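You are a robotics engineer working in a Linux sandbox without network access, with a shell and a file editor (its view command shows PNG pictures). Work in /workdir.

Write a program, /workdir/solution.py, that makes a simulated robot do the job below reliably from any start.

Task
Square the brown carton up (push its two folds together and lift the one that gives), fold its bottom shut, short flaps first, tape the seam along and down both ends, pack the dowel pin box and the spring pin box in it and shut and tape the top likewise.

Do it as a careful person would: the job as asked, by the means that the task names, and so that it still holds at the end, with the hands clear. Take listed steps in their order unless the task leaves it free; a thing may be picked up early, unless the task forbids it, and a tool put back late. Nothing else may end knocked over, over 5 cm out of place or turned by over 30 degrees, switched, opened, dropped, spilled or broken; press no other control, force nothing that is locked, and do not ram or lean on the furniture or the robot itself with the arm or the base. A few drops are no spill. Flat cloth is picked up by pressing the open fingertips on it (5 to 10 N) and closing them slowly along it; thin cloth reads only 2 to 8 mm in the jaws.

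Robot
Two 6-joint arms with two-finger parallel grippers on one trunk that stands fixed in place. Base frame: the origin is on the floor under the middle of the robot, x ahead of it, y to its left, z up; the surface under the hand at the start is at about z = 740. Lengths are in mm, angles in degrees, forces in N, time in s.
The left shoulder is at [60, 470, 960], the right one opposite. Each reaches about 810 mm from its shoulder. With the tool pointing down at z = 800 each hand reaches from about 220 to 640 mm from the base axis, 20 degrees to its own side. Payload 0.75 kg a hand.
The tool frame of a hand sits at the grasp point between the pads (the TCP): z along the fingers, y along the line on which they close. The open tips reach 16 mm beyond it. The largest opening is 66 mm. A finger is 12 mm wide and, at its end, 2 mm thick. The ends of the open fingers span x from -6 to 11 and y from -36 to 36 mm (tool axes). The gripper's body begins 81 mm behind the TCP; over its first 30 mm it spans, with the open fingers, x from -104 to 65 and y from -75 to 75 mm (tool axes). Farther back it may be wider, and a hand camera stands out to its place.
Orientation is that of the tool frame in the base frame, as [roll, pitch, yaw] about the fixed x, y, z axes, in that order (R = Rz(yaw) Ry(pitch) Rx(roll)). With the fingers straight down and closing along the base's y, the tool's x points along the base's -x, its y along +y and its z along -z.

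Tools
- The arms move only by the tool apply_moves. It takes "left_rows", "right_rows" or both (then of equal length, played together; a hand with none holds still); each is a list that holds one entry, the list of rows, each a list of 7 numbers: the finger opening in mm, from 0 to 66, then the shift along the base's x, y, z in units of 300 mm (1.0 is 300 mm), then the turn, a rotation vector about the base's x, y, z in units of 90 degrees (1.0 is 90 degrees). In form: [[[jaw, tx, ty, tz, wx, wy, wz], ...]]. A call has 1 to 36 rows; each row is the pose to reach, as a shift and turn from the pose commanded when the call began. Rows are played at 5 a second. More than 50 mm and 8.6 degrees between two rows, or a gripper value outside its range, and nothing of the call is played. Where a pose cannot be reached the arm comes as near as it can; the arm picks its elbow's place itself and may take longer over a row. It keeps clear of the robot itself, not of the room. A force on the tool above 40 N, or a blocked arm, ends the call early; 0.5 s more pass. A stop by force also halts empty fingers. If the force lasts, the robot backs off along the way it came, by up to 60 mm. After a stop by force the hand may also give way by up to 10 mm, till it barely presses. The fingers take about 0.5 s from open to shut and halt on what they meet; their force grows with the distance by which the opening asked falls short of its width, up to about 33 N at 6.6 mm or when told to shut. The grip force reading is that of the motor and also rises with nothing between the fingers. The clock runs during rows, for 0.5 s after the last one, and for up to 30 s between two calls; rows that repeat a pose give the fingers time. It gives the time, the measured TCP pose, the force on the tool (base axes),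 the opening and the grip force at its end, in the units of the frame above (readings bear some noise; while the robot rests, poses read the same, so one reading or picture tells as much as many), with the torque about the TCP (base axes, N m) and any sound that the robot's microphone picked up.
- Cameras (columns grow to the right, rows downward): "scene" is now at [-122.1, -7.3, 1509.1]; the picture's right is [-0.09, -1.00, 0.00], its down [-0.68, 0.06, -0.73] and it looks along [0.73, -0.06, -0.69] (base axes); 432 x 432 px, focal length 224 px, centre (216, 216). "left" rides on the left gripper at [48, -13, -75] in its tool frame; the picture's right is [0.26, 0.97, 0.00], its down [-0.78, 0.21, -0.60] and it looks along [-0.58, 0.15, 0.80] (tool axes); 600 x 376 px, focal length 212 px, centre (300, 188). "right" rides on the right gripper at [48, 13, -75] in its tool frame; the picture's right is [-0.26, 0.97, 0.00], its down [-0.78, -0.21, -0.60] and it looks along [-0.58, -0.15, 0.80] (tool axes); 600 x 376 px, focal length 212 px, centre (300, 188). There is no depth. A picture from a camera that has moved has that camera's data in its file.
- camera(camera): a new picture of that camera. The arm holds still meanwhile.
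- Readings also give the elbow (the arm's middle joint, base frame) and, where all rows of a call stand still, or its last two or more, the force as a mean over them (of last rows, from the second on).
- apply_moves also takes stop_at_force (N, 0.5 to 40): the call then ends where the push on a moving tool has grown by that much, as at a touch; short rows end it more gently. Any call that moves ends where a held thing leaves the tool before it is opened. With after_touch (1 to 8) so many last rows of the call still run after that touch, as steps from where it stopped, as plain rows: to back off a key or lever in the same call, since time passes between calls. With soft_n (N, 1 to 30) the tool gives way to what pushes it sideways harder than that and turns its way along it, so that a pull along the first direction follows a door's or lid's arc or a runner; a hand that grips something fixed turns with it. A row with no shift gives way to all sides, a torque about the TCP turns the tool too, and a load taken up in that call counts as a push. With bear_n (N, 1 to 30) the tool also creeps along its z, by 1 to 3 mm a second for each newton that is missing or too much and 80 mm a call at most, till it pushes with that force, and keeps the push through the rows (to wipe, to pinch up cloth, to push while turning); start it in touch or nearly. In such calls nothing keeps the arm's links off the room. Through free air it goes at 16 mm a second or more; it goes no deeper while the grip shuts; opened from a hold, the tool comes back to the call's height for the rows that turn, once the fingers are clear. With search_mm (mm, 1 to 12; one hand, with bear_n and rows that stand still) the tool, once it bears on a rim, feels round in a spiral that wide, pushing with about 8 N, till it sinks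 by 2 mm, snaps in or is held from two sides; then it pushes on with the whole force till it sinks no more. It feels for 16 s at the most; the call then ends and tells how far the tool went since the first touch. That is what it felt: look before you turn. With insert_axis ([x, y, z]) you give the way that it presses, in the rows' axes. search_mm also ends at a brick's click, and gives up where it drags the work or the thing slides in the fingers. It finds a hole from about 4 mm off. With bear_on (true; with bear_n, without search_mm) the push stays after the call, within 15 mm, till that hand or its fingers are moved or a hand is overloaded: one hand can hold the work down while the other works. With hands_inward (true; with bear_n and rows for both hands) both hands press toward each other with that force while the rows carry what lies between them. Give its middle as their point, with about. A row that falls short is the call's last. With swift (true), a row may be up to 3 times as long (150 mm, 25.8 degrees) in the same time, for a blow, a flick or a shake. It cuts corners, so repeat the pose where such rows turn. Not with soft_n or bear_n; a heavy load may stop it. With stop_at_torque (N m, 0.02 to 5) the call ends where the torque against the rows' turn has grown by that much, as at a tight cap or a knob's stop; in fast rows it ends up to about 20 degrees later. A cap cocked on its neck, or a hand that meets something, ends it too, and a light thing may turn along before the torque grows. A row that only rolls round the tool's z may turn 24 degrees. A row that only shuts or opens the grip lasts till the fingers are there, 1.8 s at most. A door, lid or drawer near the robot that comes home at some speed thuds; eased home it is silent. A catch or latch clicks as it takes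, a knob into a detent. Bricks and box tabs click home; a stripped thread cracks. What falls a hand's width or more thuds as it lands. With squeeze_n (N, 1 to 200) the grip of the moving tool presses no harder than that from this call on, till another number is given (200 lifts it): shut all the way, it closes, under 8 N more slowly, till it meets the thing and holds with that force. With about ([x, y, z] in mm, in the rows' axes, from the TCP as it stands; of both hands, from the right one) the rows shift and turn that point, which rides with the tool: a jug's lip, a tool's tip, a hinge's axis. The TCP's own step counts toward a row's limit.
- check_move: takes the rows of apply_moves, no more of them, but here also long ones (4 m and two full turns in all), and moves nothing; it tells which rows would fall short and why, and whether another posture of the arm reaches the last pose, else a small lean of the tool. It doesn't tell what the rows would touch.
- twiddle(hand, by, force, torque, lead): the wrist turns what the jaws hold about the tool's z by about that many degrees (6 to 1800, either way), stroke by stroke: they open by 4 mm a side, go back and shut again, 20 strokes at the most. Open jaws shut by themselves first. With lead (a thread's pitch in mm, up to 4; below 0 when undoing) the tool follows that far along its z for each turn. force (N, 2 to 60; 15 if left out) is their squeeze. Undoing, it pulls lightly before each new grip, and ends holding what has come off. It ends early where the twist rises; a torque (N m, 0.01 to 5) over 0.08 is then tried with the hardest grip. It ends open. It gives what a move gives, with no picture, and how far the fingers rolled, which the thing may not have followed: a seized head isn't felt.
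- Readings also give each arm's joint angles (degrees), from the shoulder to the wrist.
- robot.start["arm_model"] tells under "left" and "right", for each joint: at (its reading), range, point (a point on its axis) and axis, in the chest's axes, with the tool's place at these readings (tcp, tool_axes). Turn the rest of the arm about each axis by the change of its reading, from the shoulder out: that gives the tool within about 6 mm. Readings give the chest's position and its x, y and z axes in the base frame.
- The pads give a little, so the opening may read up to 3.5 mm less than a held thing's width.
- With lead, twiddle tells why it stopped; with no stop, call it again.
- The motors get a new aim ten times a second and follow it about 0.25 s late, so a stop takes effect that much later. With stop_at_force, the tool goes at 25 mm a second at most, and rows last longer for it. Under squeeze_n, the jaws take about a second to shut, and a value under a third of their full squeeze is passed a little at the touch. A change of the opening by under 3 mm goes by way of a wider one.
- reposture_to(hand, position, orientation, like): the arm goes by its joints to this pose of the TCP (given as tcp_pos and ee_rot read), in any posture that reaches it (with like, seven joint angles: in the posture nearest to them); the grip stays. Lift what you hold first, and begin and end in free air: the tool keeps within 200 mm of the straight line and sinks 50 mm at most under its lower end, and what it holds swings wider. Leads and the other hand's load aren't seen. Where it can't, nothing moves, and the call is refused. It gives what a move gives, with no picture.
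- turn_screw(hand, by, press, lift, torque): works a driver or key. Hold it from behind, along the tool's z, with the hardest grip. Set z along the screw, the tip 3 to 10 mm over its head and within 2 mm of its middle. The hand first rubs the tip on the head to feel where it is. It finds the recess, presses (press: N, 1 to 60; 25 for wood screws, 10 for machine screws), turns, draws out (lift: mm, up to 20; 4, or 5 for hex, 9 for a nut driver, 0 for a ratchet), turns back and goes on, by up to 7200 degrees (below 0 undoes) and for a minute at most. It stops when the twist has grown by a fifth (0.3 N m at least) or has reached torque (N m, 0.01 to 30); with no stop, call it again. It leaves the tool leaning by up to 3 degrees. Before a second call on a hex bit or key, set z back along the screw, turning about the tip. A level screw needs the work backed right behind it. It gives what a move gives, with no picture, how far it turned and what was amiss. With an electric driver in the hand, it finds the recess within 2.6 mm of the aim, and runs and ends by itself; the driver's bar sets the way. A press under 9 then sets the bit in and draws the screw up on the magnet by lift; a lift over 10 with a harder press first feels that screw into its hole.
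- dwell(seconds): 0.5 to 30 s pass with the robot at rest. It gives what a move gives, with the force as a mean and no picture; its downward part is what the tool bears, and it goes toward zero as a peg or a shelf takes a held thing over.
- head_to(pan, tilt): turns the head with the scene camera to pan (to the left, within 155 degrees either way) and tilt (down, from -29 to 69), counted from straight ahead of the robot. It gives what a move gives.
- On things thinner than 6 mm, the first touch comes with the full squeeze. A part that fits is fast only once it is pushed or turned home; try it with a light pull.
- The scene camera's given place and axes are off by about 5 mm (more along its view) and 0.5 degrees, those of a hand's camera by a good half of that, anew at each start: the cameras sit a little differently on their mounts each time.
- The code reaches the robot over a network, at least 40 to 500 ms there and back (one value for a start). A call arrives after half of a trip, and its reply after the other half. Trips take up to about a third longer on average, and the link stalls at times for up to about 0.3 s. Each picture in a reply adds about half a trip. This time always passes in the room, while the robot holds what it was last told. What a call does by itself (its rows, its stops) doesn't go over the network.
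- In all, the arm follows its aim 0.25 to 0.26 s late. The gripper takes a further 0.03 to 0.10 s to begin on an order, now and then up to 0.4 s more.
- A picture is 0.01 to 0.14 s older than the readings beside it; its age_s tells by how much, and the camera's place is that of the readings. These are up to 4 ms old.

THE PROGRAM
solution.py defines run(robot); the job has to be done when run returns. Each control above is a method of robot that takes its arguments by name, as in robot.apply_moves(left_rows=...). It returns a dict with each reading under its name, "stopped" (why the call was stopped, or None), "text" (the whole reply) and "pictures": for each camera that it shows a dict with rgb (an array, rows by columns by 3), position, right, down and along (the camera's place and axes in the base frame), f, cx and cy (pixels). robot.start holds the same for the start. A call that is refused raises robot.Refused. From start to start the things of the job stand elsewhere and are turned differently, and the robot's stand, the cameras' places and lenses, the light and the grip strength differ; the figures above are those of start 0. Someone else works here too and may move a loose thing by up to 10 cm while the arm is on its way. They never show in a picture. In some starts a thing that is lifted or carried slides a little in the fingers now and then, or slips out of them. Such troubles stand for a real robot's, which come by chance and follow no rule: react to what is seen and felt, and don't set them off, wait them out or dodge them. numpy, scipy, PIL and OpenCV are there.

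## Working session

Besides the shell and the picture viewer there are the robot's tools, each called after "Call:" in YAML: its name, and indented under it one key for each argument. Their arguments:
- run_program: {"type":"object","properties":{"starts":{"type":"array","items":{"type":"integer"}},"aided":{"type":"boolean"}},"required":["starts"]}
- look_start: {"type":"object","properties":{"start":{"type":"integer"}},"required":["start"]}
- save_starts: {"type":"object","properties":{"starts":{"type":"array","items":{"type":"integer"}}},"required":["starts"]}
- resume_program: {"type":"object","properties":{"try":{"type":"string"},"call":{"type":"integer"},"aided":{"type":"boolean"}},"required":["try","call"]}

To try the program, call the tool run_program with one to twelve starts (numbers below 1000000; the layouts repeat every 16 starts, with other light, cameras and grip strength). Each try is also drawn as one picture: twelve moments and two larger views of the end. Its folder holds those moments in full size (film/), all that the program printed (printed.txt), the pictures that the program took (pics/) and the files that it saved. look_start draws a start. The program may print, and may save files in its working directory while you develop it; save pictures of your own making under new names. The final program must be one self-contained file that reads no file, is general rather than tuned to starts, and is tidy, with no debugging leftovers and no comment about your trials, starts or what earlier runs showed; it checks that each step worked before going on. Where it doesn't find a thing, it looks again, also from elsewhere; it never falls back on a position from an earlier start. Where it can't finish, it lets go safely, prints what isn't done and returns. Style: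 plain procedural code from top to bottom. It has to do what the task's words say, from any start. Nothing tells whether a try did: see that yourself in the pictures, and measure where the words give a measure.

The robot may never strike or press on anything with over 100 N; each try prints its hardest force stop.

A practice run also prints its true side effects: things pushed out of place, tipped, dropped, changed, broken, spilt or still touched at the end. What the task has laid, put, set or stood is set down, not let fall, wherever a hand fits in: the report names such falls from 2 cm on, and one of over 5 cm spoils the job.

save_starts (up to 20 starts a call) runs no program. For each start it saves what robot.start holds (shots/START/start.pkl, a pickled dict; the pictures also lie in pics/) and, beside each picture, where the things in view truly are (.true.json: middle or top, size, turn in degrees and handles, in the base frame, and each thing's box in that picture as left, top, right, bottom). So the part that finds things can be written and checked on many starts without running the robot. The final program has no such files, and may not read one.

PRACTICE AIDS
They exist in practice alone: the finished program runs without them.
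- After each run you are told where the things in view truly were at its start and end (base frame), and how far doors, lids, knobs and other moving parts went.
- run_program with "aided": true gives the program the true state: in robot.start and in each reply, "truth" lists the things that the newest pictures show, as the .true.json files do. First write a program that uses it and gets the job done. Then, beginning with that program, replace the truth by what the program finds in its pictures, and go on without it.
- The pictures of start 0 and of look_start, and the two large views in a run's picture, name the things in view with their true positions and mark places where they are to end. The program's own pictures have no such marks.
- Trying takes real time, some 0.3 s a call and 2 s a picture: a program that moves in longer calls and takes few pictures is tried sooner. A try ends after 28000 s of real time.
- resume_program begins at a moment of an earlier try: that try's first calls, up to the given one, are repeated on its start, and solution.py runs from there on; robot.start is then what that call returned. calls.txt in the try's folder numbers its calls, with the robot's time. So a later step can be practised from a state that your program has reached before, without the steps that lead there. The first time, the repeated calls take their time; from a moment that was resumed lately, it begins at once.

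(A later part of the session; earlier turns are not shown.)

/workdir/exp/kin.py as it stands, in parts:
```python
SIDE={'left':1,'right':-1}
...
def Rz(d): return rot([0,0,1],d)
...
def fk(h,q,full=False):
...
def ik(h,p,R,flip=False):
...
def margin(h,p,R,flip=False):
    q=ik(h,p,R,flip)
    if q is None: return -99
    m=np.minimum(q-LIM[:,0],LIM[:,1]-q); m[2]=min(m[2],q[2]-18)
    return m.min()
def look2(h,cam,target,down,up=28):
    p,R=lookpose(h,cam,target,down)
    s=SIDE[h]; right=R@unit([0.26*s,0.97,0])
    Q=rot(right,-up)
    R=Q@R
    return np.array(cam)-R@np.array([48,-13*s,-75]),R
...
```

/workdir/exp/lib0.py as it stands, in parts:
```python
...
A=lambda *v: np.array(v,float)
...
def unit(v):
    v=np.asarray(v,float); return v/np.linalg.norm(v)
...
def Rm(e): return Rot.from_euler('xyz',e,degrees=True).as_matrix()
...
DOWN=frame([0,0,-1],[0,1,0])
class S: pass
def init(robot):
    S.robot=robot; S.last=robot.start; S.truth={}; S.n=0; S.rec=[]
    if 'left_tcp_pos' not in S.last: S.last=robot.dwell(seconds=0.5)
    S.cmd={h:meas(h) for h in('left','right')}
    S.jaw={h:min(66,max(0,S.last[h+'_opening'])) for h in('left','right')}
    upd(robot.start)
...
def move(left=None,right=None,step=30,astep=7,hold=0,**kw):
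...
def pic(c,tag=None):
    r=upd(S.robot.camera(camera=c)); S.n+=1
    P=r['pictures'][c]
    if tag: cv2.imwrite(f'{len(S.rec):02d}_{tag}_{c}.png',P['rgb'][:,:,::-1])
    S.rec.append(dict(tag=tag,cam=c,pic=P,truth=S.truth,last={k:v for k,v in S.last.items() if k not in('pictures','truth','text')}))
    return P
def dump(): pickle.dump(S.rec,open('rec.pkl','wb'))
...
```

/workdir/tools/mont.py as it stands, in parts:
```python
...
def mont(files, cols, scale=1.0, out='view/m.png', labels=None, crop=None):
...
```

```bash
cd /workdir; cat > tools/p.sh <<'E'
#!/bin/bash
# print the last run's log
d=$(ls -d /workdir/runs/*/ | tail -${2:-1} | head -1); echo $d
cut -c1-${1:-250} $d/printed.txt | sed -E 's/ [a-z]{2}f=-?0//g; s/brown carton//; s/\.0([],])/\1/g' | grep -v "stops so far"
E
chmod +x tools/p.sh; tools/p.sh
```

```text
/workdir/runs/006_start0/
[ 47.2  51.5  67.1  -0.   61.4 -53.8] [  1.4  35.5 137.6  97.   51.3 -81.3] [ 0.2  1.  -0. ] [-1.   0.2  0. ]
[2 t=5] above: L [419.8  85.6 818. ] d[-5.2  3.5  2. ] a2.1 F[-11.5  11.8   0.8] o60.0 R [ 348.2 -313.2  817.5] d[ 0.  -0.   7.7] a1.1 F[3.7 1.4 3.6] o0.0
[3 t=6.2] low: L [424.5  83.5 775.7] d[-0.5  1.4  4.7] a1.6 F[ 3.1 -3.3  4.6] o60.0 R [ 342.7 -314.3  772.8] d[-5.5 -1.1  8. ] a0.8 F[-6.2  0.3  6.6] o0.0
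   STOP stopped in row 7 (left hand): the force on the tool changed by as much as was asked; the commanded pose now lies on the row's line, as far along as the tool got
[4 t=8.2] tl: L [423.7  84.3 757. ] d[0. 0. 0.] a0.0 F[  8.3 -10.1   2.1] o59.8 R [ 343.6 -314.9  772.4] d[-4.6 -1.7  7.6] a0.9 F[0.7 0.7 1.8] o0.0
   STOP stopped in row 3 (right hand): the force on the tool changed by as much as was asked; the commanded pose now lies on the row's line, as far along as the tool got
[5 t=9.6] tr: L [422.9  84.8 757.1] d[-0.8  0.5  0.1] a0.4 F[-3.6  3.5 -0.2] o59.7 R [ 341.  -315.3  766.3] d[0. 0. 0.] a0.0 F[-0.3  1.  -4.1] o0.0
[6 t=11.4] in: L [418.6  64.  759.9] d[-0.1  0.8  5.8] a0.1 F[-11.2  14.1   3.2] o59.7 R [ 346.4 -290.9  768.3] d[ 0.6 -0.1  5. ] a0.7 F[-6.  -2.   6.5] o0.0
       bw=178 lw=2 
[7 t=12.5] push6: L [418.8  58.9 759.8] d[1.2 1.6 5.7] a0.3 F[-12.1  14.5   3.2] o59.7 R [ 347.5 -284.3  768.1] d[0.6 0.6 4.8] a0.6 F[-7.5 -2.5  5.9] o0.0
       bw=178 lw=2 
[8 t=13.6] push12: L [417.6  53.5 759.9] d[1.2 2.1 5.8] a0.2 F[-12.   14.3   3. ] o59.7 R [ 347.  -279.8  768.2] d[-1.1 -0.8  4.9] a0.5 F[-5.9 -2.3  4.5] o0.0
       bw=178 lw=2 
[9 t=14.6] push18: L [416.2  47.2 759.2] d[0.9 1.7 5.1] a0.3 F[-12.3  15.4   1.7] o59.7 R [ 349.1 -273.7  768.8] d[-0.1 -0.6  5.5] a0.8 F[-5.9 -1.7  5.8] o0.0
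       bw=178 lw=2 
[10 t=15.7] push24: L [416.4  41.4 759.4] d[2.3 1.8 5.3] a0.2 F[-12.9  15.6   2.5] o59.7 R [ 350.8 -267.   767.6] d[0.5 0.2 4.3] a0.7 F[-6.5 -2.9  6.3] o0.0
       bw=178 lw=2 
[11 t=16.9] push30: L [416.   34.3 759. ] d[3.  0.5 4.9] a0.3 F[-10.   13.9   2.9] o59.7 R [ 351.8 -262.8  767.8] d[ 0.3 -1.5  4.5] a0.6 F[-6.9 -2.8  5.7] o0.0
       bw=178 lw=2 
[15 t=18.9] up10: L [415.9  34.1 759. ] d[2.9 0.3 4.9] a0.3 F[-6.   8.1  2.2] o59.7 R [ 351.7 -261.6  772.2] d[ 0.1 -0.6 -4.1] a0.5 F[ 2.9 -0.5 -8.4] o0.0
       bw=178 lw=2 rw=2 :{'centre': [396, -72, 742], 'yaw': -101, 'tilt': 0, 'foot_top_z': [740, 744]}
[16 t=20.2] up20: L [415.7  33.9 758.9] d[2.7 0.1 4.8] a0.3 F[-5.4  7.6  2.1] o59.7 R [ 353.4 -259.8  783. ] d[ 1.6  0.1 -3.3] a0.6 F[ 6.  -0.8 -9.4] o0.0
       bw=178 lw=2 rw=2 :{'centre': [396, -72, 742], 'yaw': -101, 'tilt': 0, 'foot_top_z': [740, 743]}
[17 t=21.4] up30: L [415.7  33.9 758.8] d[2.7 0.1 4.7] a0.3 F[-4.7  6.5  2.5] o59.7 R [ 353.2 -256.8  791.8] d[ 1.1  1.4 -4.5] a0.4 F[ 7.5  0.3 -9.4] o0.0
       bw=178 lw=2 rw=2 :{'centre': [396, -73, 742], 'yaw': -101, 'tilt': 0, 'foot_top_z': [740, 743]}
[18 t=22.9] up45: L [415.6  33.8 758.7] d[2.6 0.  4.6] a0.3 F[-4.5  6.8  2.1] o59.7 R [ 353.6 -253.5  807.9] d[ 0.7  0.7 -3.4] a0.7 F[ 4.2 -0.6 -8.5] o0.0
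       bw=178 lw=2 rw=2 :{'centre': [396, -73, 742], 'yaw': -101, 'tilt': 0, 'foot_top_z': [740, 743]}
[19 t=24.4] up60: L [415.6  33.8 758.6] d[2.6 0.  4.5] a0.3 F[-3.7  6.1  2.4] o59.7 R [ 353.3 -248.3  821.3] d[-0.6  0.4 -5. ] a0.8 F[ 4.   0.1 -8.9] o0.0
       bw=178 lw=2 rw=2 :{'centre': [396, -73, 742], 'yaw': -101, 'tilt': 0, 'foot_top_z': [740, 743]}
```

```bash
cd /workdir; cat >> exp/lib0.py <<'E'
_LOG=open('log.txt','w') if __name__!='offline' else None
def print(*a):
    _LOG.write(' '.join(str(x) for x in a)+'\n'); _LOG.flush()
E
sed -i 's#printed.txt#log.txt#' tools/p.sh
cat > exp/e3.py <<'E'
def run(robot):
    init(robot)
    rng=np.random.default_rng(1)
    data=[]
    t=S.truth['inside']; c=A(*t['top'][:2],740)+Rz(t['yaw']+90)@A(45,-70,0)
    def rec(tag): data.append((tag,dict(S.cmd),{k:v for k,v in S.last.items() if k not in('pictures','truth','text')}))
    rec('start')
    for h in ('left','right'):
        s=SIDE[h]; o='right' if h=='left' else 'left'
        move(**{o:(A(330,-s*420,1050),DOWN)},step=45); rec('park')
        for k in range(9):
            while True:
                cam=c+A(rng.uniform(-120,100),rng.uniform(-150,150)+s*50,rng.uniform(190,330))
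                a=rng.uniform(-100,100)
                p,R=look2(h,cam,c,Rz(a)@X,rng.uniform(15,28))
                p0,R0=S.cmd[h]; rv=Rot.from_matrix(R@R0.T).as_rotvec()
                if p[2]>860 and all(margin(h,p0+(p-p0)*f,Rot.from_rotvec(rv*f).as_matrix()@R0)>8 and ik(h,p0+(p-p0)*f,Rot.from_rotvec(rv*f).as_matrix()@R0)[4]>15 for f in np.linspace(.1,1,10)): break
            move(**{h:(p,R)},step=40,astep=8); rec('big'+h)
            pic(h)
            if k%3==0:
                S.last=robot.dwell(seconds=2); rec('dwell'+h)
            for j in range(2):
                d=unit(rng.normal(size=3))*rng.uniform(3,20)
                if margin(h,S.cmd[h][0]+d,R)>3: move(**{h:(S.cmd[h][0]+d,)},step=5); rec('small'+h)
    pickle.dump(data,open('data.pkl','wb'))
    dump()
    robot.head_to(pan=120,tilt=0)
E
cat exp/lib0.py exp/kin.py exp/e3.py > solution.py
```

```text
(no output)
```

Call:
run_program:
  starts: [4,5,11]
  aided: true

```text
start 4: the program ran to its end; ended at 103 s after 80 calls; force stops 0; side effects: none; picture: runs/007_start4/film.png
truly, at the start (base frame, mm): dowel pin box middle [615.0, 125.0, 757.0], turned 81.0 degrees; brown carton inside top [332.0, 110.0, 813.0], turned -90.0 degrees; spring pin box middle [554.0, -173.0, 757.0], turned 53.0 degrees; red tape gun middle [415.0, 289.0, 769.0], turned 2.0 degrees; brown carton left wall middle [376.0, 140.0, 748.0], turned to 2.0 degrees (shut 90.0, open 0.0); brown carton back wall middle [376.0, -30.0, 751.0], turned to 178.0 degrees (shut 90.0, open 0.0); brown carton back bottom flap middle [290.0, -30.0, 751.0], turned to 0.0 degrees (shut 90.0, open 0.0); brown carton left bottom flap middle [294.0, 140.0, 748.0], turned to 0.0 degrees (shut 90.0, open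 0.0); brown carton left top flap middle [459.0, 140.0, 748.0], turned to 0.0 degrees (shut 90.0, open 0.0); brown carton front bottom flap middle [290.0, 110.0, 742.0], turned to 0.0 degrees (shut 90.0, open 0.0); brown carton back top flap middle [463.0, -30.0, 751.0], turned to 0.0 degrees (shut 90.0, open 0.0); brown carton front top flap middle [463.0, 110.0, 742.0], turned to 0.0 degrees (shut 90.0, open 0.0)
truly, at the end (base frame, mm): dowel pin box middle [615.0, 125.0, 757.0], turned 81.0 degrees; brown carton inside top [332.0, 110.0, 813.0], turned -90.0 degrees; spring pin box middle [554.0, -173.0, 757.0], turned 53.0 degrees; brown carton right wall middle [376.0, -60.0, 744.0], turned to 2.0 degrees (shut 90.0, open 0.0); brown carton back wall middle [376.0, -30.0, 751.0], turned to 178.0 degrees (shut 90.0, open 0.0); brown carton back top flap middle [463.0, -30.0, 751.0], turned to 0.0 degrees (shut 90.0, open 0.0); brown carton right bottom flap middle [294.0, -60.0, 744.0], turned to -0.0 degrees (shut 90.0, open 0.0); brown carton back bottom flap middle [290.0, -30.0, 751.0], turned to 0.0 degrees (shut 90.0, open 0.0); brown carton front top flap middle [463.0, 110.0, 742.0], turned to 0.0 degrees (shut 90.0, open 0.0); brown carton left wall middle [376.0, 140.0, 748.0], turned to 2.0 degrees (shut 90.0, open 0.0); brown carton front bottom flap middle [290.0, 110.0, 742.0], turned to 0.0 degrees (shut 90.0, open 0.0); brown carton left top flap middle [459.0, 140.0, 748.0], turned to 0.0 degrees (shut 90.0, open 0.0); brown carton left bottom flap middle [294.0, 140.0, 748.0], turned to 0.0 degrees (shut 90.0, open 0.0); red tape gun middle [415.0, 289.0, 769.0], turned 2.0 degrees; bronze bush middle [502.0, -486.0, 757.0], turned 90.0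 degrees; carton leaflet middle [820.0, 20.0, 873.0], turned -90.0 degrees
truly, parts that move: brown carton left wall turns from 90 (shut) to 0 (open) degrees: 2 at the start, 2 to 2 on the way, 2 at the end; brown carton back wall turns from 90 (shut) to 0 (open) degrees: 178 at the start, 178 to 178 on the way, 178 at the end; brown carton back bottom flap turns from 90 (shut) to 0 (open) degrees: 0 at the start, 0 to 0 on the way, 0 at the end; brown carton left bottom flap turns from 90 (shut) to 0 (open) degrees: 0 at the start, 0 to 0 on the way, 0 at the end; brown carton left top flap turns from 90 (shut) to 0 (open) degrees: 0 at the start, 0 to 0 on the way, 0 at the end; brown carton front bottom flap turns from 90 (shut) to 0 (open) degrees: 0 at the start, 0 to 0 on the way, 0 at the end; brown carton back top flap turns from 90 (shut) to 0 (open) degrees: 0 at the start, 0 to 0 on the way, 0 at the end; brown carton front top flap turns from 90 (shut) to 0 (open) degrees: 0 at the start, 0 to 0 on the way, 0 at the end

start 5: the program ran to its end; ended at 121 s after 81 calls; force stops 0; side effects: none; picture: runs/007_start5/film.png
truly, at the start (base frame, mm): dowel pin box middle [586.0, 10.0, 757.0], turned -95.0 degrees; brown carton inside top [332.0, 60.0, 813.0], turned -90.0 degrees; spring pin box middle [627.0, -136.0, 757.0], turned 40.0 degrees; bronze bush middle [502.0, -648.0, 757.0], turned 90.0 degrees; feed roller middle [502.0, -592.0, 759.0], turned 90.0 degrees; short sleeve middle [562.0, -648.0, 763.0], turned 90.0 degrees; feed unit base middle [562.0, -790.0, 803.0], turned -90.0 degrees; brown carton left bottom flap middle [294.0, 90.0, 748.0], turned to 0.0 degrees (shut 90.0, open 0.0); red tape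 gun middle [415.0, 239.0, 769.0], turned 2.0 degrees; feed roller middle [562.0, -592.0, 759.0], turned 90.0 degrees; brown carton left wall middle [376.0, 90.0, 748.0], turned to 2.0 degrees (shut 90.0, open 0.0); brown carton front bottom flap middle [290.0, 60.0, 742.0], turned to 0.0 degrees (shut 90.0, open 0.0); brown carton left top flap middle [459.0, 90.0, 748.0], turned to 0.0 degrees (shut 90.0, open 0.0); kitting board middle [592.0, -592.0, 756.0], turned -90.0 degrees; toothed pulley middle [622.0, -648.0, 755.0], turned 90.0 degrees; brown carton front top flap middle [463.0, 60.0, 742.0], turned to 0.0 degrees (shut 90.0, open 0.0)
truly, at the end (base frame, mm): brown carton middle [376.0, 60.0, 742.0], turned -90.0 degrees; dowel pin box middle [586.0, 10.0, 757.0], turned -95.0 degrees; brown carton inside top [332.0, 60.0, 813.0], turned -90.0 degrees; spring pin box middle [627.0, -136.0, 757.0], turned 40.0 degrees; brown carton back wall middle [377.0, -80.0, 751.0], turned to 178.0 degrees (shut 90.0, open 0.0); brown carton back bottom flap middle [290.0, -80.0, 751.0], turned to 0.0 degrees (shut 90.0, open 0.0); brown carton back top flap middle [463.0, -80.0, 751.0], turned to 0.0 degrees (shut 90.0, open 0.0); brown carton front bottom flap middle [290.0, 60.0, 742.0], turned to 0.0 degrees (shut 90.0, open 0.0); brown carton left wall middle [376.0, 90.0, 748.0], turned to 2.0 degrees (shut 90.0, open 0.0); brown carton left bottom flap middle [294.0, 90.0, 748.0], turned to 0.0 degrees (shut 90.0, open 0.0); brown carton front top flap middle [463.0, 60.0, 742.0], turned to 0.0 degrees (shut 90.0, open 0.0); brown carton left top flap middle [459.0, 90.0, 748.0], turned to 0.0 degrees (shut 90.0, open 0.0); red tape gun middle [415.0,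 239.0, 769.0], turned 2.0 degrees
truly, parts that move: brown carton left bottom flap turns from 90 (shut) to 0 (open) degrees: 0 at the start, 0 to 0 on the way, 0 at the end; brown carton left wall turns from 90 (shut) to 0 (open) degrees: 2 at the start, 2 to 2 on the way, 2 at the end; brown carton front bottom flap turns from 90 (shut) to 0 (open) degrees: 0 at the start, 0 to 0 on the way, 0 at the end; brown carton left top flap turns from 90 (shut) to 0 (open) degrees: 0 at the start, 0 to 0 on the way, 0 at the end; brown carton front top flap turns from 90 (shut) to 0 (open) degrees: 0 at the start, 0 to 0 on the way, 0 at the end; brown carton back bottom flap turns from 90 (shut) to 0 (open) degrees: 0 at the start, 0 to 0 on the way, 0 at the end; brown carton back wall turns from 90 (shut) to 0 (open) degrees: 178 at the start, 178 to 178 on the way, 178 at the end; brown carton back top flap turns from 90 (shut) to 0 (open) degrees: 0 at the start, 0 to 0 on the way, 0 at the end

start 11: the program ran to its end; ended at 112 s after 81 calls; force stops 0; side effects: none; picture: runs/007_start11/film.png
truly, at the start (base frame, mm): brown carton middle [399.0, 108.0, 742.0], turned -91.0 degrees; dowel pin box middle [597.0, 185.0, 757.0], turned 27.0 degrees; brown carton inside top [355.0, 109.0, 813.0], turned -91.0 degrees; spring pin box middle [570.0, -1.0, 757.0], turned -54.0 degrees; brown carton back bottom flap middle [311.0, -31.0, 751.0], turned to 0.0 degrees (shut 90.0, open 0.0); brown carton back wall middle [397.0, -32.0, 751.0], turned to 178.0 degrees (shut 90.0, open 0.0); red tape gun middle [422.0, 395.0, 769.0], turned 4.0 degrees; brown carton back top flap middle [484.0, -33.0, 751.0], turned to 0.0 degrees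 (shut 90.0, open 0.0); brown carton left wall middle [400.0, 138.0, 748.0], turned to 2.0 degrees (shut 90.0, open 0.0); brown carton front bottom flap middle [313.0, 109.0, 742.0], turned to 0.0 degrees (shut 90.0, open 0.0); brown carton left bottom flap middle [318.0, 139.0, 748.0], turned to 0.0 degrees (shut 90.0, open 0.0); brown carton left top flap middle [482.0, 137.0, 748.0], turned to 0.0 degrees (shut 90.0, open 0.0); brown carton front top flap middle [486.0, 107.0, 742.0], turned to 0.0 degrees (shut 90.0, open 0.0); feed roller middle [502.0, -392.0, 759.0], turned 90.0 degrees; feed roller middle [562.0, -392.0, 759.0], turned 90.0 degrees
truly, at the end (base frame, mm): dowel pin box middle [597.0, 185.0, 757.0], turned 27.0 degrees; spring pin box middle [570.0, -1.0, 757.0], turned -54.0 degrees; brown carton back wall middle [397.0, -32.0, 751.0], turned to 178.0 degrees (shut 90.0, open 0.0); brown carton back bottom flap middle [311.0, -31.0, 751.0], turned to 0.0 degrees (shut 90.0, open 0.0); brown carton back top flap middle [484.0, -33.0, 751.0], turned to 0.0 degrees (shut 90.0, open 0.0); brown carton front bottom flap middle [313.0, 109.0, 742.0], turned to 0.0 degrees (shut 90.0, open 0.0); brown carton left wall middle [400.0, 138.0, 748.0], turned to 2.0 degrees (shut 90.0, open 0.0); brown carton left bottom flap middle [318.0, 139.0, 748.0], turned to 0.0 degrees (shut 90.0, open 0.0); brown carton front top flap middle [486.0, 107.0, 742.0], turned to 0.0 degrees (shut 90.0, open 0.0); brown carton left top flap middle [482.0, 137.0, 748.0], turned to 0.0 degrees (shut 90.0, open 0.0); red tape gun middle [422.0, 395.0, 769.0], turned 4.0 degrees
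truly, parts that move: brown carton back bottom flap turns from 90 (shut) to 0 (open) degrees: 0 at the start, 0 to 0 on the way, 0 at the end; brown carton back wall turns from 90 (shut) to 0 (open) degrees: 178 at the start, 178 to 178 on the way, 178 at the end; brown carton back top flap turns from 90 (shut) to 0 (open) degrees: 0 at the start, 0 to 0 on the way, 0 at the end; brown carton left wall turns from 90 (shut) to 0 (open) degrees: 2 at the start, 2 to 2 on the way, 2 at the end; brown carton front bottom flap turns from 90 (shut) to 0 (open) degrees: 0 at the start, 0 to 0 on the way, 0 at the end; brown carton left bottom flap turns from 90 (shut) to 0 (open) degrees: 0 at the start, 0 to 0 on the way, 0 at the end; brown carton left top flap turns from 90 (shut) to 0 (open) degrees: 0 at the start, 0 to 0 on the way, 0 at the end; brown carton front top flap turns from 90 (shut) to 0 (open) degrees: 0 at the start, 0 to 0 on the way, 0 at the end
```

```bash
cd /workdir; tools/p.sh; ls runs
```

```text
/workdir/runs/007_start5/
002_start1
003_start0
004_start0
005_start4
006_start0
007_start11
007_start4
007_start5
```

```bash
cd /workdir; cat > tools/off.py <<'E'
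import builtins,sys
_n=__name__; __name__='offline'
exec(open('/workdir/exp/lib0.py').read()); exec(open('/workdir/exp/kin.py').read())
__name__=_n; print=builtins.print
def jac(h,q):
    p,R=fk(h,q); J=np.zeros((6,6))
    for i in range(6):
        d=np.zeros(6); d[i]=1e-3; p2,R2=fk(h,q+d)
        J[:3,i]=(p2-p)/np.radians(1e-3)/1000; J[3:,i]=Rot.from_matrix(R2@R.T).as_rotvec()/np.radians(1e-3)
    return J
def Q(r,h): return np.delete(np.array(r[h+'_joint angles'],float),2)
E
cat > tools/a1.py <<'E'
exec(open('/workdir/tools/off.py').read())
from scipy.optimize import least_squares
np.set_printoptions(precision=2)
for run in ['007_start4','007_start5','007_start11']:
  D=pickle.load(open(f'runs/{run}/data.pkl','rb'))
  for h in ('left','right'):
    rows=[(tag,c[h],r) for tag,c,r in D if tag.endswith(h)]
    R0=D[0][1][h][1]
    tau=np.array([jac(h,Q(r,h)).T@np.r_[r[h+'_force'],r[h+'_wrist_torque']] for _,_,r in rows])
    qm=np.array([ik(h,np.array(r[h+'_tcp_pos']),Rm(r[h+'_ee_rot'])) for _,_,r in rows])
    def err(x):
        dR=Rot.from_rotvec(x[3:6]).as_matrix()
        return np.array([ik(h,c[0]+x[:3],c[1]@dR) for _,c,_ in rows])-qm
    def res(x):
        e=err(x); return (e+tau*x[6:12]).ravel()
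    s=least_squares(res,np.r_[np.zeros(6),np.ones(6)])
    e=err(s.x)
    print(run,h,'off',s.x[:3],np.degrees(s.x[3:6]),'start R',Rot.from_matrix(R0.T@DOWN).as_rotvec(degrees=True),'deg/Nm',s.x[6:],'rms',res(s.x).reshape(-1,6).std(0))
    if run=='007_start4' and h=='left':
        for i in range(1,17): print(rows[i][0][:5],'dq',(qm[i]-qm[i-1]).round(1),'e',e[i],'tau',tau[i])
    big=[i for i in range(1,len(rows)) if rows[i][0].startswith('big')]
    sg=np.sign(qm[big]-qm[np.array(big)-1])
    print('   lag',np.median(e[big]*sg,0),'mean',np.median(e[big]-sg*np.median(e[big]*sg,0),0),'tau',np.median(tau[big]*sg,0))
E
python3 tools/a1.py
```

```text
007_start4 left off [ 1.31 -0.56  4.68] [ 0.62 -0.95 -0.13] start R [ 0.4 -0.5 -0. ] deg/Nm [-0.   -0.14  0.23  0.01 -0.12  0.53] rms [0.22 0.93 0.43 0.34 0.39 0.29]
dwell dq [-0.   0.1  0.1  0.5  0.  -0.1] e [-0.11  0.32 -0.05  0.4  -0.08 -0.32] tau [-0.24 -1.64 -1.42  0.48  0.49 -0.03]
small dq [ 0.4 -0.  -1.3 -1.  -0.3  2.6] e [ 0.33  0.06 -0.73  0.26 -0.15  0.05] tau [ 0.94  0.02  2.17 -0.74  1.07  0.04]
small dq [ 0.1  0.1 -0.9 -1.5  0.1  2.3] e [-0.06 -0.73 -0.82  0.2   0.12 -0.12] tau [ 0.62  1.93  2.33 -0.83 -0.11  0.01]
bigle dq [ -1.3  26.4 -70.9 -41.5  52.6 -23.5] e [ 0.25  0.3  -1.75 -0.21  0.54 -0.01] tau [ 2.17  0.38  3.14 -0.33  3.06  0.  ]
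small dq [-0.   0.4 -2.9  0.1  2.2  1.3] e [ 0.08 -0.21 -1.2   0.1   0.26  0.26] tau [ 2.29  0.89  3.46 -0.65  3.18 -0.02]
small dq [-0.2  0.1 -0.2 -0.   0.3  0. ] e [-0.08 -0.82 -0.2  -0.03  0.01 -0.2 ] tau [ 0.9   0.02  0.93 -0.13  0.82  0.01]
bigle dq [ 34.8 -36.1  64.3 -44.2 -75.4 -54.3] e [ 0.21 -1.8   0.46 -0.32 -1.32  0.14] tau [-0.26  0.52 -2.94 -0.04 -1.64  0.03]
small dq [-0.2 -0.   0.1  0.1 -1.  -0.7] e [-0.21 -0.69  0.25  0.13 -1.31 -0.12] tau [ 0.98 -0.56 -1.43  0.18 -0.5  -0.01]
small dq [-0.4  0.5  1.9  0.2 -3.5 -0.4] e [-0.37  0.15  0.3   0.39 -1.09 -0.56] tau [ 0.32 -2.09 -1.83  0.02 -0.37 -0.03]
bigle dq [  4.4  19.5 -46.7  -5.6  50.1 152.3] e [-0.24  0.05 -0.71 -0.08 -0.11  0.63] tau [-0.17  1.41  4.51  0.1   2.95 -0.04]
dwell dq [-0.   0.5 -0.7  0.1  0.6  0.4] e [-0.21 -0.4  -0.04 -0.13 -0.68  0.2 ] tau [ 0.14  0.57  2.53  0.26  1.76 -0.02]
small dq [-0.7 -0.   2.2  0.  -1.2 -0.3] e [-0.28 -1.83  0.66 -0.15 -1.   -0.13] tau [ 0.52 -0.96 -3.45  0.04 -2.25  0.04]
small dq [-1.5  0.  -1.7  0.1  1.5 -1.9] e [-0.2  -1.58 -0.83 -0.09  0.16  0.  ] tau [0.39 2.32 2.54 0.23 0.84 0.03]
bigle dq [ -26.3    5.2   -7.    34.8   11.9 -139.3] e [-0.23  0.01 -0.95  0.33  0.34 -0.44] tau [ 2.16  1.    3.98 -0.29  3.02 -0.01]
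small dq [1.1 0.2 0.3 0.2 0.2 0.9] e [ 0.23 -1.88  0.38  0.3  -0.59  0.07] tau [-1.42 -0.88 -3.38  0.24 -2.5  -0.  ]
small dq [ 0.7 -1.9  2.8  0.1 -0.6  0.6] e [ 0.19 -2.66  0.45  0.31 -0.51  0.01] tau [-1.94 -0.59 -4.37  0.21 -3.48 -0.06]
   lag [0.18 0.48 0.61 0.29 0.45 0.33] mean [ 0.   -0.45 -0.51  0.   -0.01  0.22] tau [-0.87  1.21 -3.99 -0.03  2.99 -0.01]
007_start4 right off [ 0.2  -0.18  3.13] [-0.6  -0.56  0.5 ] start R [-0.6 -0.5  0.1] deg/Nm [ 0.03  0.13  0.2   0.15 -0.12  0.14] rms [0.18 1.08 0.44 0.29 0.46 0.26]
   lag [0.05 0.85 0.83 0.13 0.33 0.17] mean [ 0.04 -0.32 -0.17  0.01 -0.33  0.11] tau [-1.19  0.57 -3.99 -0.28  2.52  0.01]
007_start5 left off [ 0.97 -0.68  2.36] [ 0.68 -0.73 -0.24] start R [ 0.5 -0.4 -0.1] deg/Nm [-0.01 -0.08  0.15  0.   -0.09  2.8 ] rms [0.17 1.14 0.48 0.39 0.43 0.35]
   lag [0.05 0.64 0.78 0.42 0.67 0.25] mean [ 0.01 -0.58 -0.4   0.14 -0.34  0.2 ] tau [-1.37  1.   -4.33  0.01  3.5  -0.02]
007_start5 right off [ 1.57 -0.16  2.36] [ 0.72 -0.7   0.35] start R [ 1.3  -1.6  -0.02] deg/Nm [ 0.05 -0.15  0.17  0.46 -0.15 -0.52] rms [0.22 0.93 0.24 0.44 0.26 0.35]
   lag [0.23 0.97 0.88 0.34 0.35 0.12] mean [ 0.01 -0.6  -0.62  0.13 -0.42  0.15] tau [-0.24  0.36 -3.91 -0.05  2.37 -0.05]
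007_start11 left off [ 1.3  -0.22  2.88] [ 0.5  -0.91 -0.03] start R [ 0.2 -0.6 -0. ] deg/Nm [ 0.   -0.23  0.15  0.06 -0.07  1.48] rms [0.18 1.05 0.41 0.39 0.32 0.35]
   lag [0.19 0.31 0.71 0.45 0.28 0.25] mean [ 0.   -0.18 -0.45  0.16 -0.15 -0.07] tau [-0.43  1.57 -4.5  -0.04  3.6  -0.03]
007_start11 right off [1.79 1.51 6.35] [-1.05 -0.86  0.27] start R [-0.6 -0.5  0. ] deg/Nm [ 0.09 -0.39  0.15  0.65 -0.11  0.91] rms [0.15 1.03 0.29 0.34 0.35 0.3 ]
   lag [0.16 1.26 0.57 0.18 0.34 0.15] mean [ 0.   -0.59 -0.62  0.11 -0.39  0.08] tau [ 0.34  0.21 -3.74 -0.12  2.6  -0.06]
```

```bash
cd /workdir; cat > tools/a2.py <<'E'
exec(open('/workdir/tools/off.py').read())
from scipy.optimize import least_squares
import itertools
np.set_printoptions(precision=1)
C8=np.array(list(itertools.product([-.5,.5],repeat=3)))
def camR(P):
    U,_,V=np.linalg.svd(np.column_stack([P['right'],P['down'],P['along']])); return U@V
out=[]
for run in ['007_start4','007_start5','007_start11']:
  for e in pickle.load(open(f'runs/{run}/rec.pkl','rb')):
    P=e['pic']; T=e['truth']; h=e['cam']
    yaw=T['inside']['yaw'] if 'inside' in T else -90
    obs=[]
    for n,t in T.items():
        if 'box' not in t: continue
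        if 'pin box' in n or n=='brown carton': sz,y=t['size'],t['yaw']
        elif n in('left wall','right wall'): sz,y=[140,101,6],yaw
        elif n=='back wall': sz,y=[200,101,4],yaw
        else: continue
        obs.append((np.array(t['centre'])+(C8*sz)@Rz(y).T,np.array(t['box'],float)))
    R0=camR(P); p0=P['position']
    def res(x):
        R=Rot.from_rotvec(np.radians(x[3:])).as_matrix()@R0; r=[]
        for pts,b in obs:
            c=(pts-p0-x[:3])@R; uv=c[:,:2]/c[:,2:]*P['f']+[P['cx'],P['cy']]
            d=np.r_[uv.min(0),uv.max(0)]-b
            ok=np.array([b[0]>0,b[1]>0,b[2]<599,b[3]<375])&(c[:,2].min()>20)
            r+=list(d*ok)
        return np.r_[r,x[:3]/15]
    s=least_squares(res,np.zeros(6),loss='soft_l1')
    dR=Rot.from_rotvec(np.radians(s.x[3:])).as_matrix()
    L=e['last']; tcp=np.array(L[h+'_tcp_pos']); Rt=Rm(L[h+'_ee_rot'])
    dt=p0+s.x[:3]+dR@(tcp-p0)-tcp
    q=Q(L,h); dq=np.degrees(np.linalg.solve(jac(h,q),np.r_[dt/1000,np.radians(s.x[3:])]))
    print(run[4:],h[0],len(obs),'rms%.1f'%np.sqrt(np.mean(s.fun**2)),'dtcp',dt,'rot',s.x[3:],'tool',Rt.T@s.x[3:],'dq',dq,'q',q.round(0).astype(int))
E
python3 tools/a2.py
```

```text
start4 l 0 rms0.0 dtcp [0. 0. 0.] rot [0. 0. 0.] tool [0. 0. 0.] dq [-0.  0. -0. -0.  0.  0.] q [ 20  19 125  86  52  25]
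start4 l 0 rms0.0 dtcp [0. 0. 0.] rot [0. 0. 0.] tool [0. 0. 0.] dq [-0.  0.  0. -0.  0.  0.] q [ 20  45  52  43 105   6]
start4 l 0 rms0.0 dtcp [0. 0. 0.] rot [0. 0. 0.] tool [0. 0. 0.] dq [-0.  0.  0.  0.  0. -0.] q [ 54  10 114  -1  32 -47]
start4 l 0 rms0.0 dtcp [0. 0. 0.] rot [0. 0. 0.] tool [0. 0. 0.] dq [-0.  0.  0.  0. -0. -0.] q [ 58  30  69  -7  77 105]
start4 l 0 rms0.0 dtcp [0. 0. 0.] rot [0. 0. 0.] tool [0. 0. 0.] dq [-0.  0.  0. -0.  0. -0.] q [ 30  35  62  28  90 -36]
start4 l 0 rms0.0 dtcp [0. 0. 0.] rot [0. 0. 0.] tool [0. 0. 0.] dq [-0.  0.  0.  0. -0. -0.] q [ 62  39  70 -14  72   3]
start4 l 0 rms0.0 dtcp [0. 0. 0.] rot [0. 0. 0.] tool [0. 0. 0.] dq [-0. -0.  0. -0. -0.  0.] q [ 64  56  40 -16  94   0]
start4 l 0 rms0.0 dtcp [0. 0. 0.] rot [0. 0. 0.] tool [0. 0. 0.] dq [-0.  0.  0.  0. -0. -0.] q [ 62  52  43 -11  95   9]
start4 l 0 rms0.0 dtcp [0. 0. 0.] rot [0. 0. 0.] tool [0. 0. 0.] dq [-0.  0.  0.  0.  0. -0.] q [ 67  31  83 -22  65 -13]
start4 r 0 rms0.0 dtcp [0. 0. 0.] rot [0. 0. 0.] tool [0. 0. 0.] dq [0. 0. 0. 0. 0. 0.] q [28 32 78 49 75 60]
start4 r 0 rms0.0 dtcp [0. 0. 0.] rot [0. 0. 0.] tool [0. 0. 0.] dq [ 0. -0.  0.  0.  0.  0.] q [55 50 42  8 84 63]
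start4 r 0 rms0.0 dtcp [0. 0. 0.] rot [0. 0. 0.] tool [0. 0. 0.] dq [ 0. -0. -0.  0.  0. -0.] q [56  7 98  6 48 84]
start4 r 0 rms0.0 dtcp [0. 0. 0.] rot [0. 0. 0.] tool [0. 0. 0.] dq [0. 0. 0. 0. 0. 0.] q [ 38  31  85  40  62 -10]
start4 r 0 rms0.0 dtcp [0. 0. 0.] rot [0. 0. 0.] tool [0. 0. 0.] dq [0. 0. 0. 0. 0. 0.] q [ 34  34  80  41  68 -30]
start4 r 0 rms0.0 dtcp [0. 0. 0.] rot [0. 0. 0.] tool [0. 0. 0.] dq [ 0. -0. -0.  0.  0.  0.] q [ 50  16 109  30  30   9]
start4 r 0 rms0.0 dtcp [0. 0. 0.] rot [0. 0. 0.] tool [0. 0. 0.] dq [ 0.  0. -0.  0. -0.  0.] q [ 36  15 105  54  50  27]
start4 r 0 rms0.0 dtcp [0. 0. 0.] rot [0. 0. 0.] tool [0. 0. 0.] dq [ 0. -0.  0.  0.  0.  0.] q [47 33 63 26 76 62]
start4 r 0 rms0.0 dtcp [0. 0. 0.] rot [0. 0. 0.] tool [0. 0. 0.] dq [0. 0. 0. 0. 0. 0.] q [33 40 77 49 72 -4]
start5 l 0 rms0.0 dtcp [0. 0. 0.] rot [0. 0. 0.] tool [0. 0. 0.] dq [-0.  0. -0. -0.  0.  0.] q [ 28  21 121  91  47  28]
start5 l 0 rms0.0 dtcp [0. 0. 0.] rot [0. 0. 0.] tool [0. 0. 0.] dq [-0.  0.  0. -0.  0.  0.] q [ 24  52  40  45 106  14]
start5 l 0 rms0.0 dtcp [0. 0. 0.] rot [0. 0. 0.] tool [0. 0. 0.] dq [-0. -0.  0.  0. -0. -0.] q [ 59  17 104  -5  35 -40]
start5 l 0 rms0.0 dtcp [0. 0. 0.] rot [0. 0. 0.] tool [0. 0. 0.] dq [-0. -0.  0.  0. -0. -0.] q [ 61  40  51  -7  85 107]
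start5 l 0 rms0.0 dtcp [0. 0. 0.] rot [0. 0. 0.] tool [0. 0. 0.] dq [-0.  0.  0. -0.  0. -0.] q [ 34  43  49  29  93 -30]
start5 l 0 rms0.0 dtcp [0. 0. 0.] rot [0. 0. 0.] tool [0. 0. 0.] dq [-0.  0.  0.  0. -0. -0.] q [ 64  51  49 -13  82   3]
start5 l 0 rms0.0 dtcp [0. 0. 0.] rot [0. 0. 0.] tool [0. 0. 0.] dq [-0.  0.  0. -0.  0. -0.] q [43 27 77 26 68 62]
start5 l 0 rms0.0 dtcp [0. 0. 0.] rot [0. 0. 0.] tool [0. 0. 0.] dq [-0.  0.  0. -0.  0. -0.] q [28 42 57 41 89 61]
start5 l 0 rms0.0 dtcp [0. 0. 0.] rot [0. 0. 0.] tool [0. 0. 0.] dq [-0.  0. -0. -0.  0.  0.] q [ 29  15 106  51  56  16]
start5 r 0 rms0.0 dtcp [0. 0. 0.] rot [0. 0. 0.] tool [0. 0. 0.] dq [ 0. -0. -0.  0.  0.  0.] q [ 46  12 111  32  32 102]
start5 r 0 rms0.0 dtcp [0. 0. 0.] rot [0. 0. 0.] tool [0. 0. 0.] dq [ 0.  0. -0.  0.  0.  0.] q [ 38  17  95  33  54 103]
start5 r 0 rms0.0 dtcp [0. 0. 0.] rot [0. 0. 0.] tool [0. 0. 0.] dq [ 0.  0. -0.  0.  0.  0.] q [38  8 97 24 63  7]
start5 r 0 rms0.0 dtcp [0. 0. 0.] rot [0. 0. 0.] tool [0. 0. 0.] dq [ 0. -0.  0.  0.  0. -0.] q [61 35 72 -9 69  6]
start5 r 0 rms0.0 dtcp [0. 0. 0.] rot [0. 0. 0.] tool [0. 0. 0.] dq [ 0. -0. -0.  0.  0. -0.] q [54 24 97  6 44 16]
start5 r 0 rms0.0 dtcp [0. 0. 0.] rot [0. 0. 0.] tool [0. 0. 0.] dq [ 0.  0. -0.  0. -0.  0.] q [ 28  22 110  69  50  65]
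start5 r 0 rms0.0 dtcp [0. 0. 0.] rot [0. 0. 0.] tool [0. 0. 0.] dq [ 0.  0. -0.  0.  0.  0.] q [40 24 78 26 76 34]
start5 r 0 rms0.0 dtcp [0. 0. 0.] rot [0. 0. 0.] tool [0. 0. 0.] dq [ 0. -0. -0.  0.  0. -0.] q [48 16 95 15 55 16]
start5 r 0 rms0.0 dtcp [0. 0. 0.] rot [0. 0. 0.] tool [0. 0. 0.] dq [ 0. -0. -0.  0.  0. -0.] q [52 26 67  5 82  8]
start11 l 0 rms0.0 dtcp [0. 0. 0.] rot [0. 0. 0.] tool [0. 0. 0.] dq [-0.  0. -0. -0.  0.  0.] q [ 19  21 120  83  53  28]
start11 l 0 rms0.0 dtcp [0. 0. 0.] rot [0. 0. 0.] tool [0. 0. 0.] dq [-0.  0.  0. -0.  0.  0.] q [ 19  53  38  44 110  11]
start11 l 0 rms0.0 dtcp [0. 0. 0.] rot [0. 0. 0.] tool [0. 0. 0.] dq [-0.  0.  0.  0.  0. -0.] q [ 52  12 111   1  32 -51]
start11 l 0 rms0.0 dtcp [0. 0. 0.] rot [0. 0. 0.] tool [0. 0. 0.] dq [-0.  0.  0.  0. -0. -0.] q [ 56  33  64  -7  79 102]
start11 l 0 rms0.0 dtcp [0. 0. 0.] rot [0. 0. 0.] tool [0. 0. 0.] dq [-0.  0.  0. -0.  0. -0.] q [ 29  40  53  28  94 -36]
start11 l 0 rms0.0 dtcp [0. 0. 0.] rot [0. 0. 0.] tool [0. 0. 0.] dq [-0.  0.  0.  0. -0. -0.] q [ 60  42  66 -14  73   0]
start11 l 0 rms0.0 dtcp [0. 0. 0.] rot [0. 0. 0.] tool [0. 0. 0.] dq [-0.  0. -0. -0.  0. -0.] q [37 25 81 26 70 56]
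start11 l 0 rms0.0 dtcp [0. 0. 0.] rot [0. 0. 0.] tool [0. 0. 0.] dq [-0.  0.  0. -0.  0. -0.] q [22 42 56 40 93 57]
start11 l 0 rms0.0 dtcp [0. 0. 0.] rot [0. 0. 0.] tool [0. 0. 0.] dq [-0.  0.  0. -0.  0. -0.] q [33 59 35 35 96 94]
start11 r 0 rms0.0 dtcp [0. 0. 0.] rot [0. 0. 0.] tool [0. 0. 0.] dq [ 0. -0. -0.  0.  0.  0.] q [ 48  19  99  25  34 112]
start11 r 0 rms0.0 dtcp [0. 0. 0.] rot [0. 0. 0.] tool [0. 0. 0.] dq [ 0.  0. -0.  0.  0.  0.] q [ 42  25  82  29  55 110]
start11 r 0 rms0.0 dtcp [0. 0. 0.] rot [0. 0. 0.] tool [0. 0. 0.] dq [ 0.  0. -0.  0.  0.  0.] q [40 17 86 25 64 10]
start11 r 0 rms0.0 dtcp [0. 0. 0.] rot [0. 0. 0.] tool [0. 0. 0.] dq [ 0.  0. -0.  0.  0.  0.] q [61 48 48 -7 81  3]
start11 r 0 rms0.0 dtcp [0. 0. 0.] rot [0. 0. 0.] tool [0. 0. 0.] dq [ 0.  0. -0. -0.  0.  0.] q [54 32 82  8 50 16]
start11 r 0 rms0.0 dtcp [0. 0. 0.] rot [0. 0. 0.] tool [0. 0. 0.] dq [ 0.  0. -0.  0. -0.  0.] q [ 32  27 100  67  47  72]
start11 r 0 rms0.0 dtcp [0. 0. 0.] rot [0. 0. 0.] tool [0. 0. 0.] dq [0. 0. 0. 0. 0. 0.] q [43 34 61 26 80 38]
start11 r 0 rms0.0 dtcp [0. 0. 0.] rot [0. 0. 0.] tool [0. 0. 0.] dq [ 0. -0. -0.  0.  0. -0.] q [49 26 81 15 59 18]
start11 r 0 rms0.0 dtcp [0. 0. 0.] rot [0. 0. 0.] tool [0. 0. 0.] dq [ 0.  0. -0. -0.  0.  0.] q [53 41 40  6 93 10]
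```

```bash
cd /workdir; ls runs/007_start4/pics | head -8 | tr '\n' ' '; cat >> tools/off.py <<'E'
from scipy.optimize import least_squares
from scipy.ndimage import map_coordinates
def camR(P):
    U,_,V=np.linalg.svd(np.column_stack([P['right'],P['down'],P['along']])); return U@V
def proj(P,pts,x=np.zeros(6)):
    R=Rot.from_rotvec(np.radians(x[3:])).as_matrix()@camR(P)
    c=(np.asarray(pts,float)-P['position']-x[:3])@R
    return c[...,:2]/np.maximum(c[...,2:],1)*P['f']+[P['cx']-.5,P['cy']-.5]
def tan(P):
    im=P['rgb'].astype(np.float32); return (im[...,0]-im[...,2])/(im.sum(2)+60)
FING={'left':[(0,120),(100,133),(240,120),(240,145),(135,345),(125,376),(0,376)],'lb':[(360,155),(378,153),(480,208),(600,235),(600,376),(400,376)]}
def fmask(h):
    m=np.zeros((376,600),np.uint8)
    for k in FING: cv2.fillPoly(m,[np.array(FING[k])],1)
    m=cv2.dilate(m,np.ones((13,13),np.uint8))
    return m if h=='left' else m[:,::-1]
def flat_fit(P,h,c,th,prior=15):
    cs=[(-121,-170),(121,-170),(121,170),(-121,170)]
    pts=[];nr=[]
    for i in range(4):
        a,b=A(*cs[i],0),A(*cs[(i+1)%4],0); d=unit(b-a); n=np.cross(d,Z)
        for f in np.linspace(.04,.96,40):
            p=a+(b-a)*f
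            if i%2==0 and abs(p[0])>46: p=p-n*2
            pts.append(c+Rz(th)@p); nr.append(Rz(th)@n)
    pts=np.array(pts); nr=np.array(nr)
    pts[:,2]=np.where(((P['position']-pts)*nr).sum(1)>0,741,751)
    f=tan(P); m=fmask(h); x=np.zeros(6)
    for k in (30,15,6,4):
        uv=proj(P,pts,x); t=proj(P,pts+np.cross(nr,Z),x)-uv; n=np.c_[t[:,1],-t[:,0]]; n/=np.linalg.norm(n,axis=1)[:,None]
        n*=np.sign(((proj(P,pts+nr,x)-uv)*n).sum(1))[:,None]
        s=np.arange(-k,k+.1,.5); q=uv[:,None]+s[None,:,None]*n[:,None]
        v=map_coordinates(f,[q[...,1],q[...,0]],order=1,cval=np.nan)
        bad=map_coordinates(m,[q[...,1],q[...,0]],order=0,cval=1)>0
        g=v[:,:-4]-v[:,4:]; g[bad[:,:-4]|bad[:,4:]]=0; g=np.nan_to_num(g)
        i=g.argmax(1); ok=g.max(1)>.035; e=uv+s[i+2][:,None]*n
        r=least_squares(lambda x:np.r_[((proj(P,pts[ok],x)-e[ok])*n[ok]).sum(1),x[:3]/prior,x[3:]/6],x,loss='soft_l1',f_scale=k/8); x=r.x
    return x,ok.reshape(4,-1).sum(1),np.median(abs(r.fun))
E
cat > tools/a2.py <<'E'
exec(open('/workdir/tools/off.py').read())
np.set_printoptions(precision=1)
for run,c,th in [('007_start4',A(376.5,40,0),0),('007_start5',A(376.5,-10,0),0),('007_start11',A(398.5,38,0),-1)]:
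  for e in pickle.load(open(f'runs/{run}/rec.pkl','rb')):
    P=e['pic']; h=e['cam']
    x,n,r=flat_fit(P,h,c,th)
    if (n>7).sum()<4: continue
    dR=Rot.from_rotvec(np.radians(x[3:])).as_matrix(); p0=P['position']
    L=e['last']; tcp=np.array(L[h+'_tcp_pos']); Rt=Rm(L[h+'_ee_rot'])
    dt=p0+x[:3]+dR@(tcp-p0)-tcp
    q=Q(L,h); dq=np.degrees(np.linalg.solve(jac(h,q),np.r_[dt/1000,np.radians(x[3:])]))
    print(run[9:],h[0],'%.1f'%r,'dp',dt.round(0).astype(int),'rot',x[3:],'dq',dq,'q',q.round(0).astype(int))
E
python3 tools/a2.py | sed 's/  */ /g'
```

```text
000_left.json 000_left.png 000_right.json 000_right.png 000_scene.json 000_scene.png 004_left.json 004_left.png 4 r 1.1 dp [-100 7 -15] rot [ 1.1 -22.7 -8.4] dq [ 11.2 -28.2 49.2 0.8 -45.3 -10.4] q [ 34 34 80 41 68 -30]
5 l 0.4 dp [-8 -4 -3] rot [ 3. -2.9 -1.5] dq [ 2.1 -1.4 1.7 -4.1 -1.3 0.1] q [ 34 43 49 29 93 -30]
5 l 0.2 dp [ 0 -4 0] rot [ 3.1 0.4 -2.4] dq [ 1.2 1.2 -3.4 -4.9 2.2 4. ] q [ 29 15 106 51 56 16]
5 r 0.3 dp [-1 -1 -3] rot [ 1.7 -2.3 -0.3] dq [ 0.5 -1.8 4.1 -1.6 -4.6 2.1] q [61 35 72 -9 69 6]
5 r 0.8 dp [ -7 -34 -39] rot [11.3 -1.7 -2.5] dq [ -4. -6. 20.9 10.8 -24.5 -9.7] q [54 24 97 6 44 16]
5 r 0.6 dp [-15 -6 -14] rot [ 1.4 -3. 0.3] dq [ 0.3 -1.1 6.2 6.5 -3.1 -10.2] q [ 28 22 110 69 50 65]
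5 r 0.4 dp [ 6 -4 -10] rot [ 0.2 0.2 -0.5] dq [-0.9 0.7 0.9 0.5 -1.3 -1.2] q [40 24 78 26 76 34]
5 r 0.5 dp [-2 -1 -6] rot [ 0.9 -2.1 -1.3] dq [ 0.6 -2. 4.4 -1.3 -4.5 1.6] q [52 26 67 5 82 8]
11 l 0.6 dp [-11 -3 17] rot [0.7 0.8 1.4] dq [ 0.6 -4.4 5.3 0.1 -1.3 1.6] q [ 19 53 38 44 110 11]
11 l 0.4 dp [-2 1 1] rot [-0.8 3.1 1.9] dq [-0.8 0.5 -0.2 2.4 1.4 1.8] q [ 29 40 53 28 94 -36]
```

```bash
cd /workdir; cat > tools/a3.py <<'E'
exec(open('/workdir/tools/off.py').read())
sys.path.insert(0,'tools'); from mont import mont
ims=[]
for run,c,th in [('007_start4',A(376.5,40,0),0)]:
  for e in pickle.load(open(f'runs/{run}/rec.pkl','rb'))[::2]:
    P=e['pic']; h=e['cam']; im=P['rgb'][:,:,::-1].copy()
    x,n,r=flat_fit(P,h,c,th)
    cs=np.array([c+Rz(th)@A(a,b,748) for a,b in [(-121,-170),(121,-170),(121,170),(-121,170)]])
    cv2.polylines(im,[proj(P,cs).astype(np.int32)],True,(0,0,255),1)
    cv2.polylines(im,[proj(P,cs,x).astype(np.int32)],True,(0,255,0),1)
    ims.append(im)
mont(ims,3,0.7,'view/a.png')
E
python3 tools/a3.py
```

```text
(no output)
```

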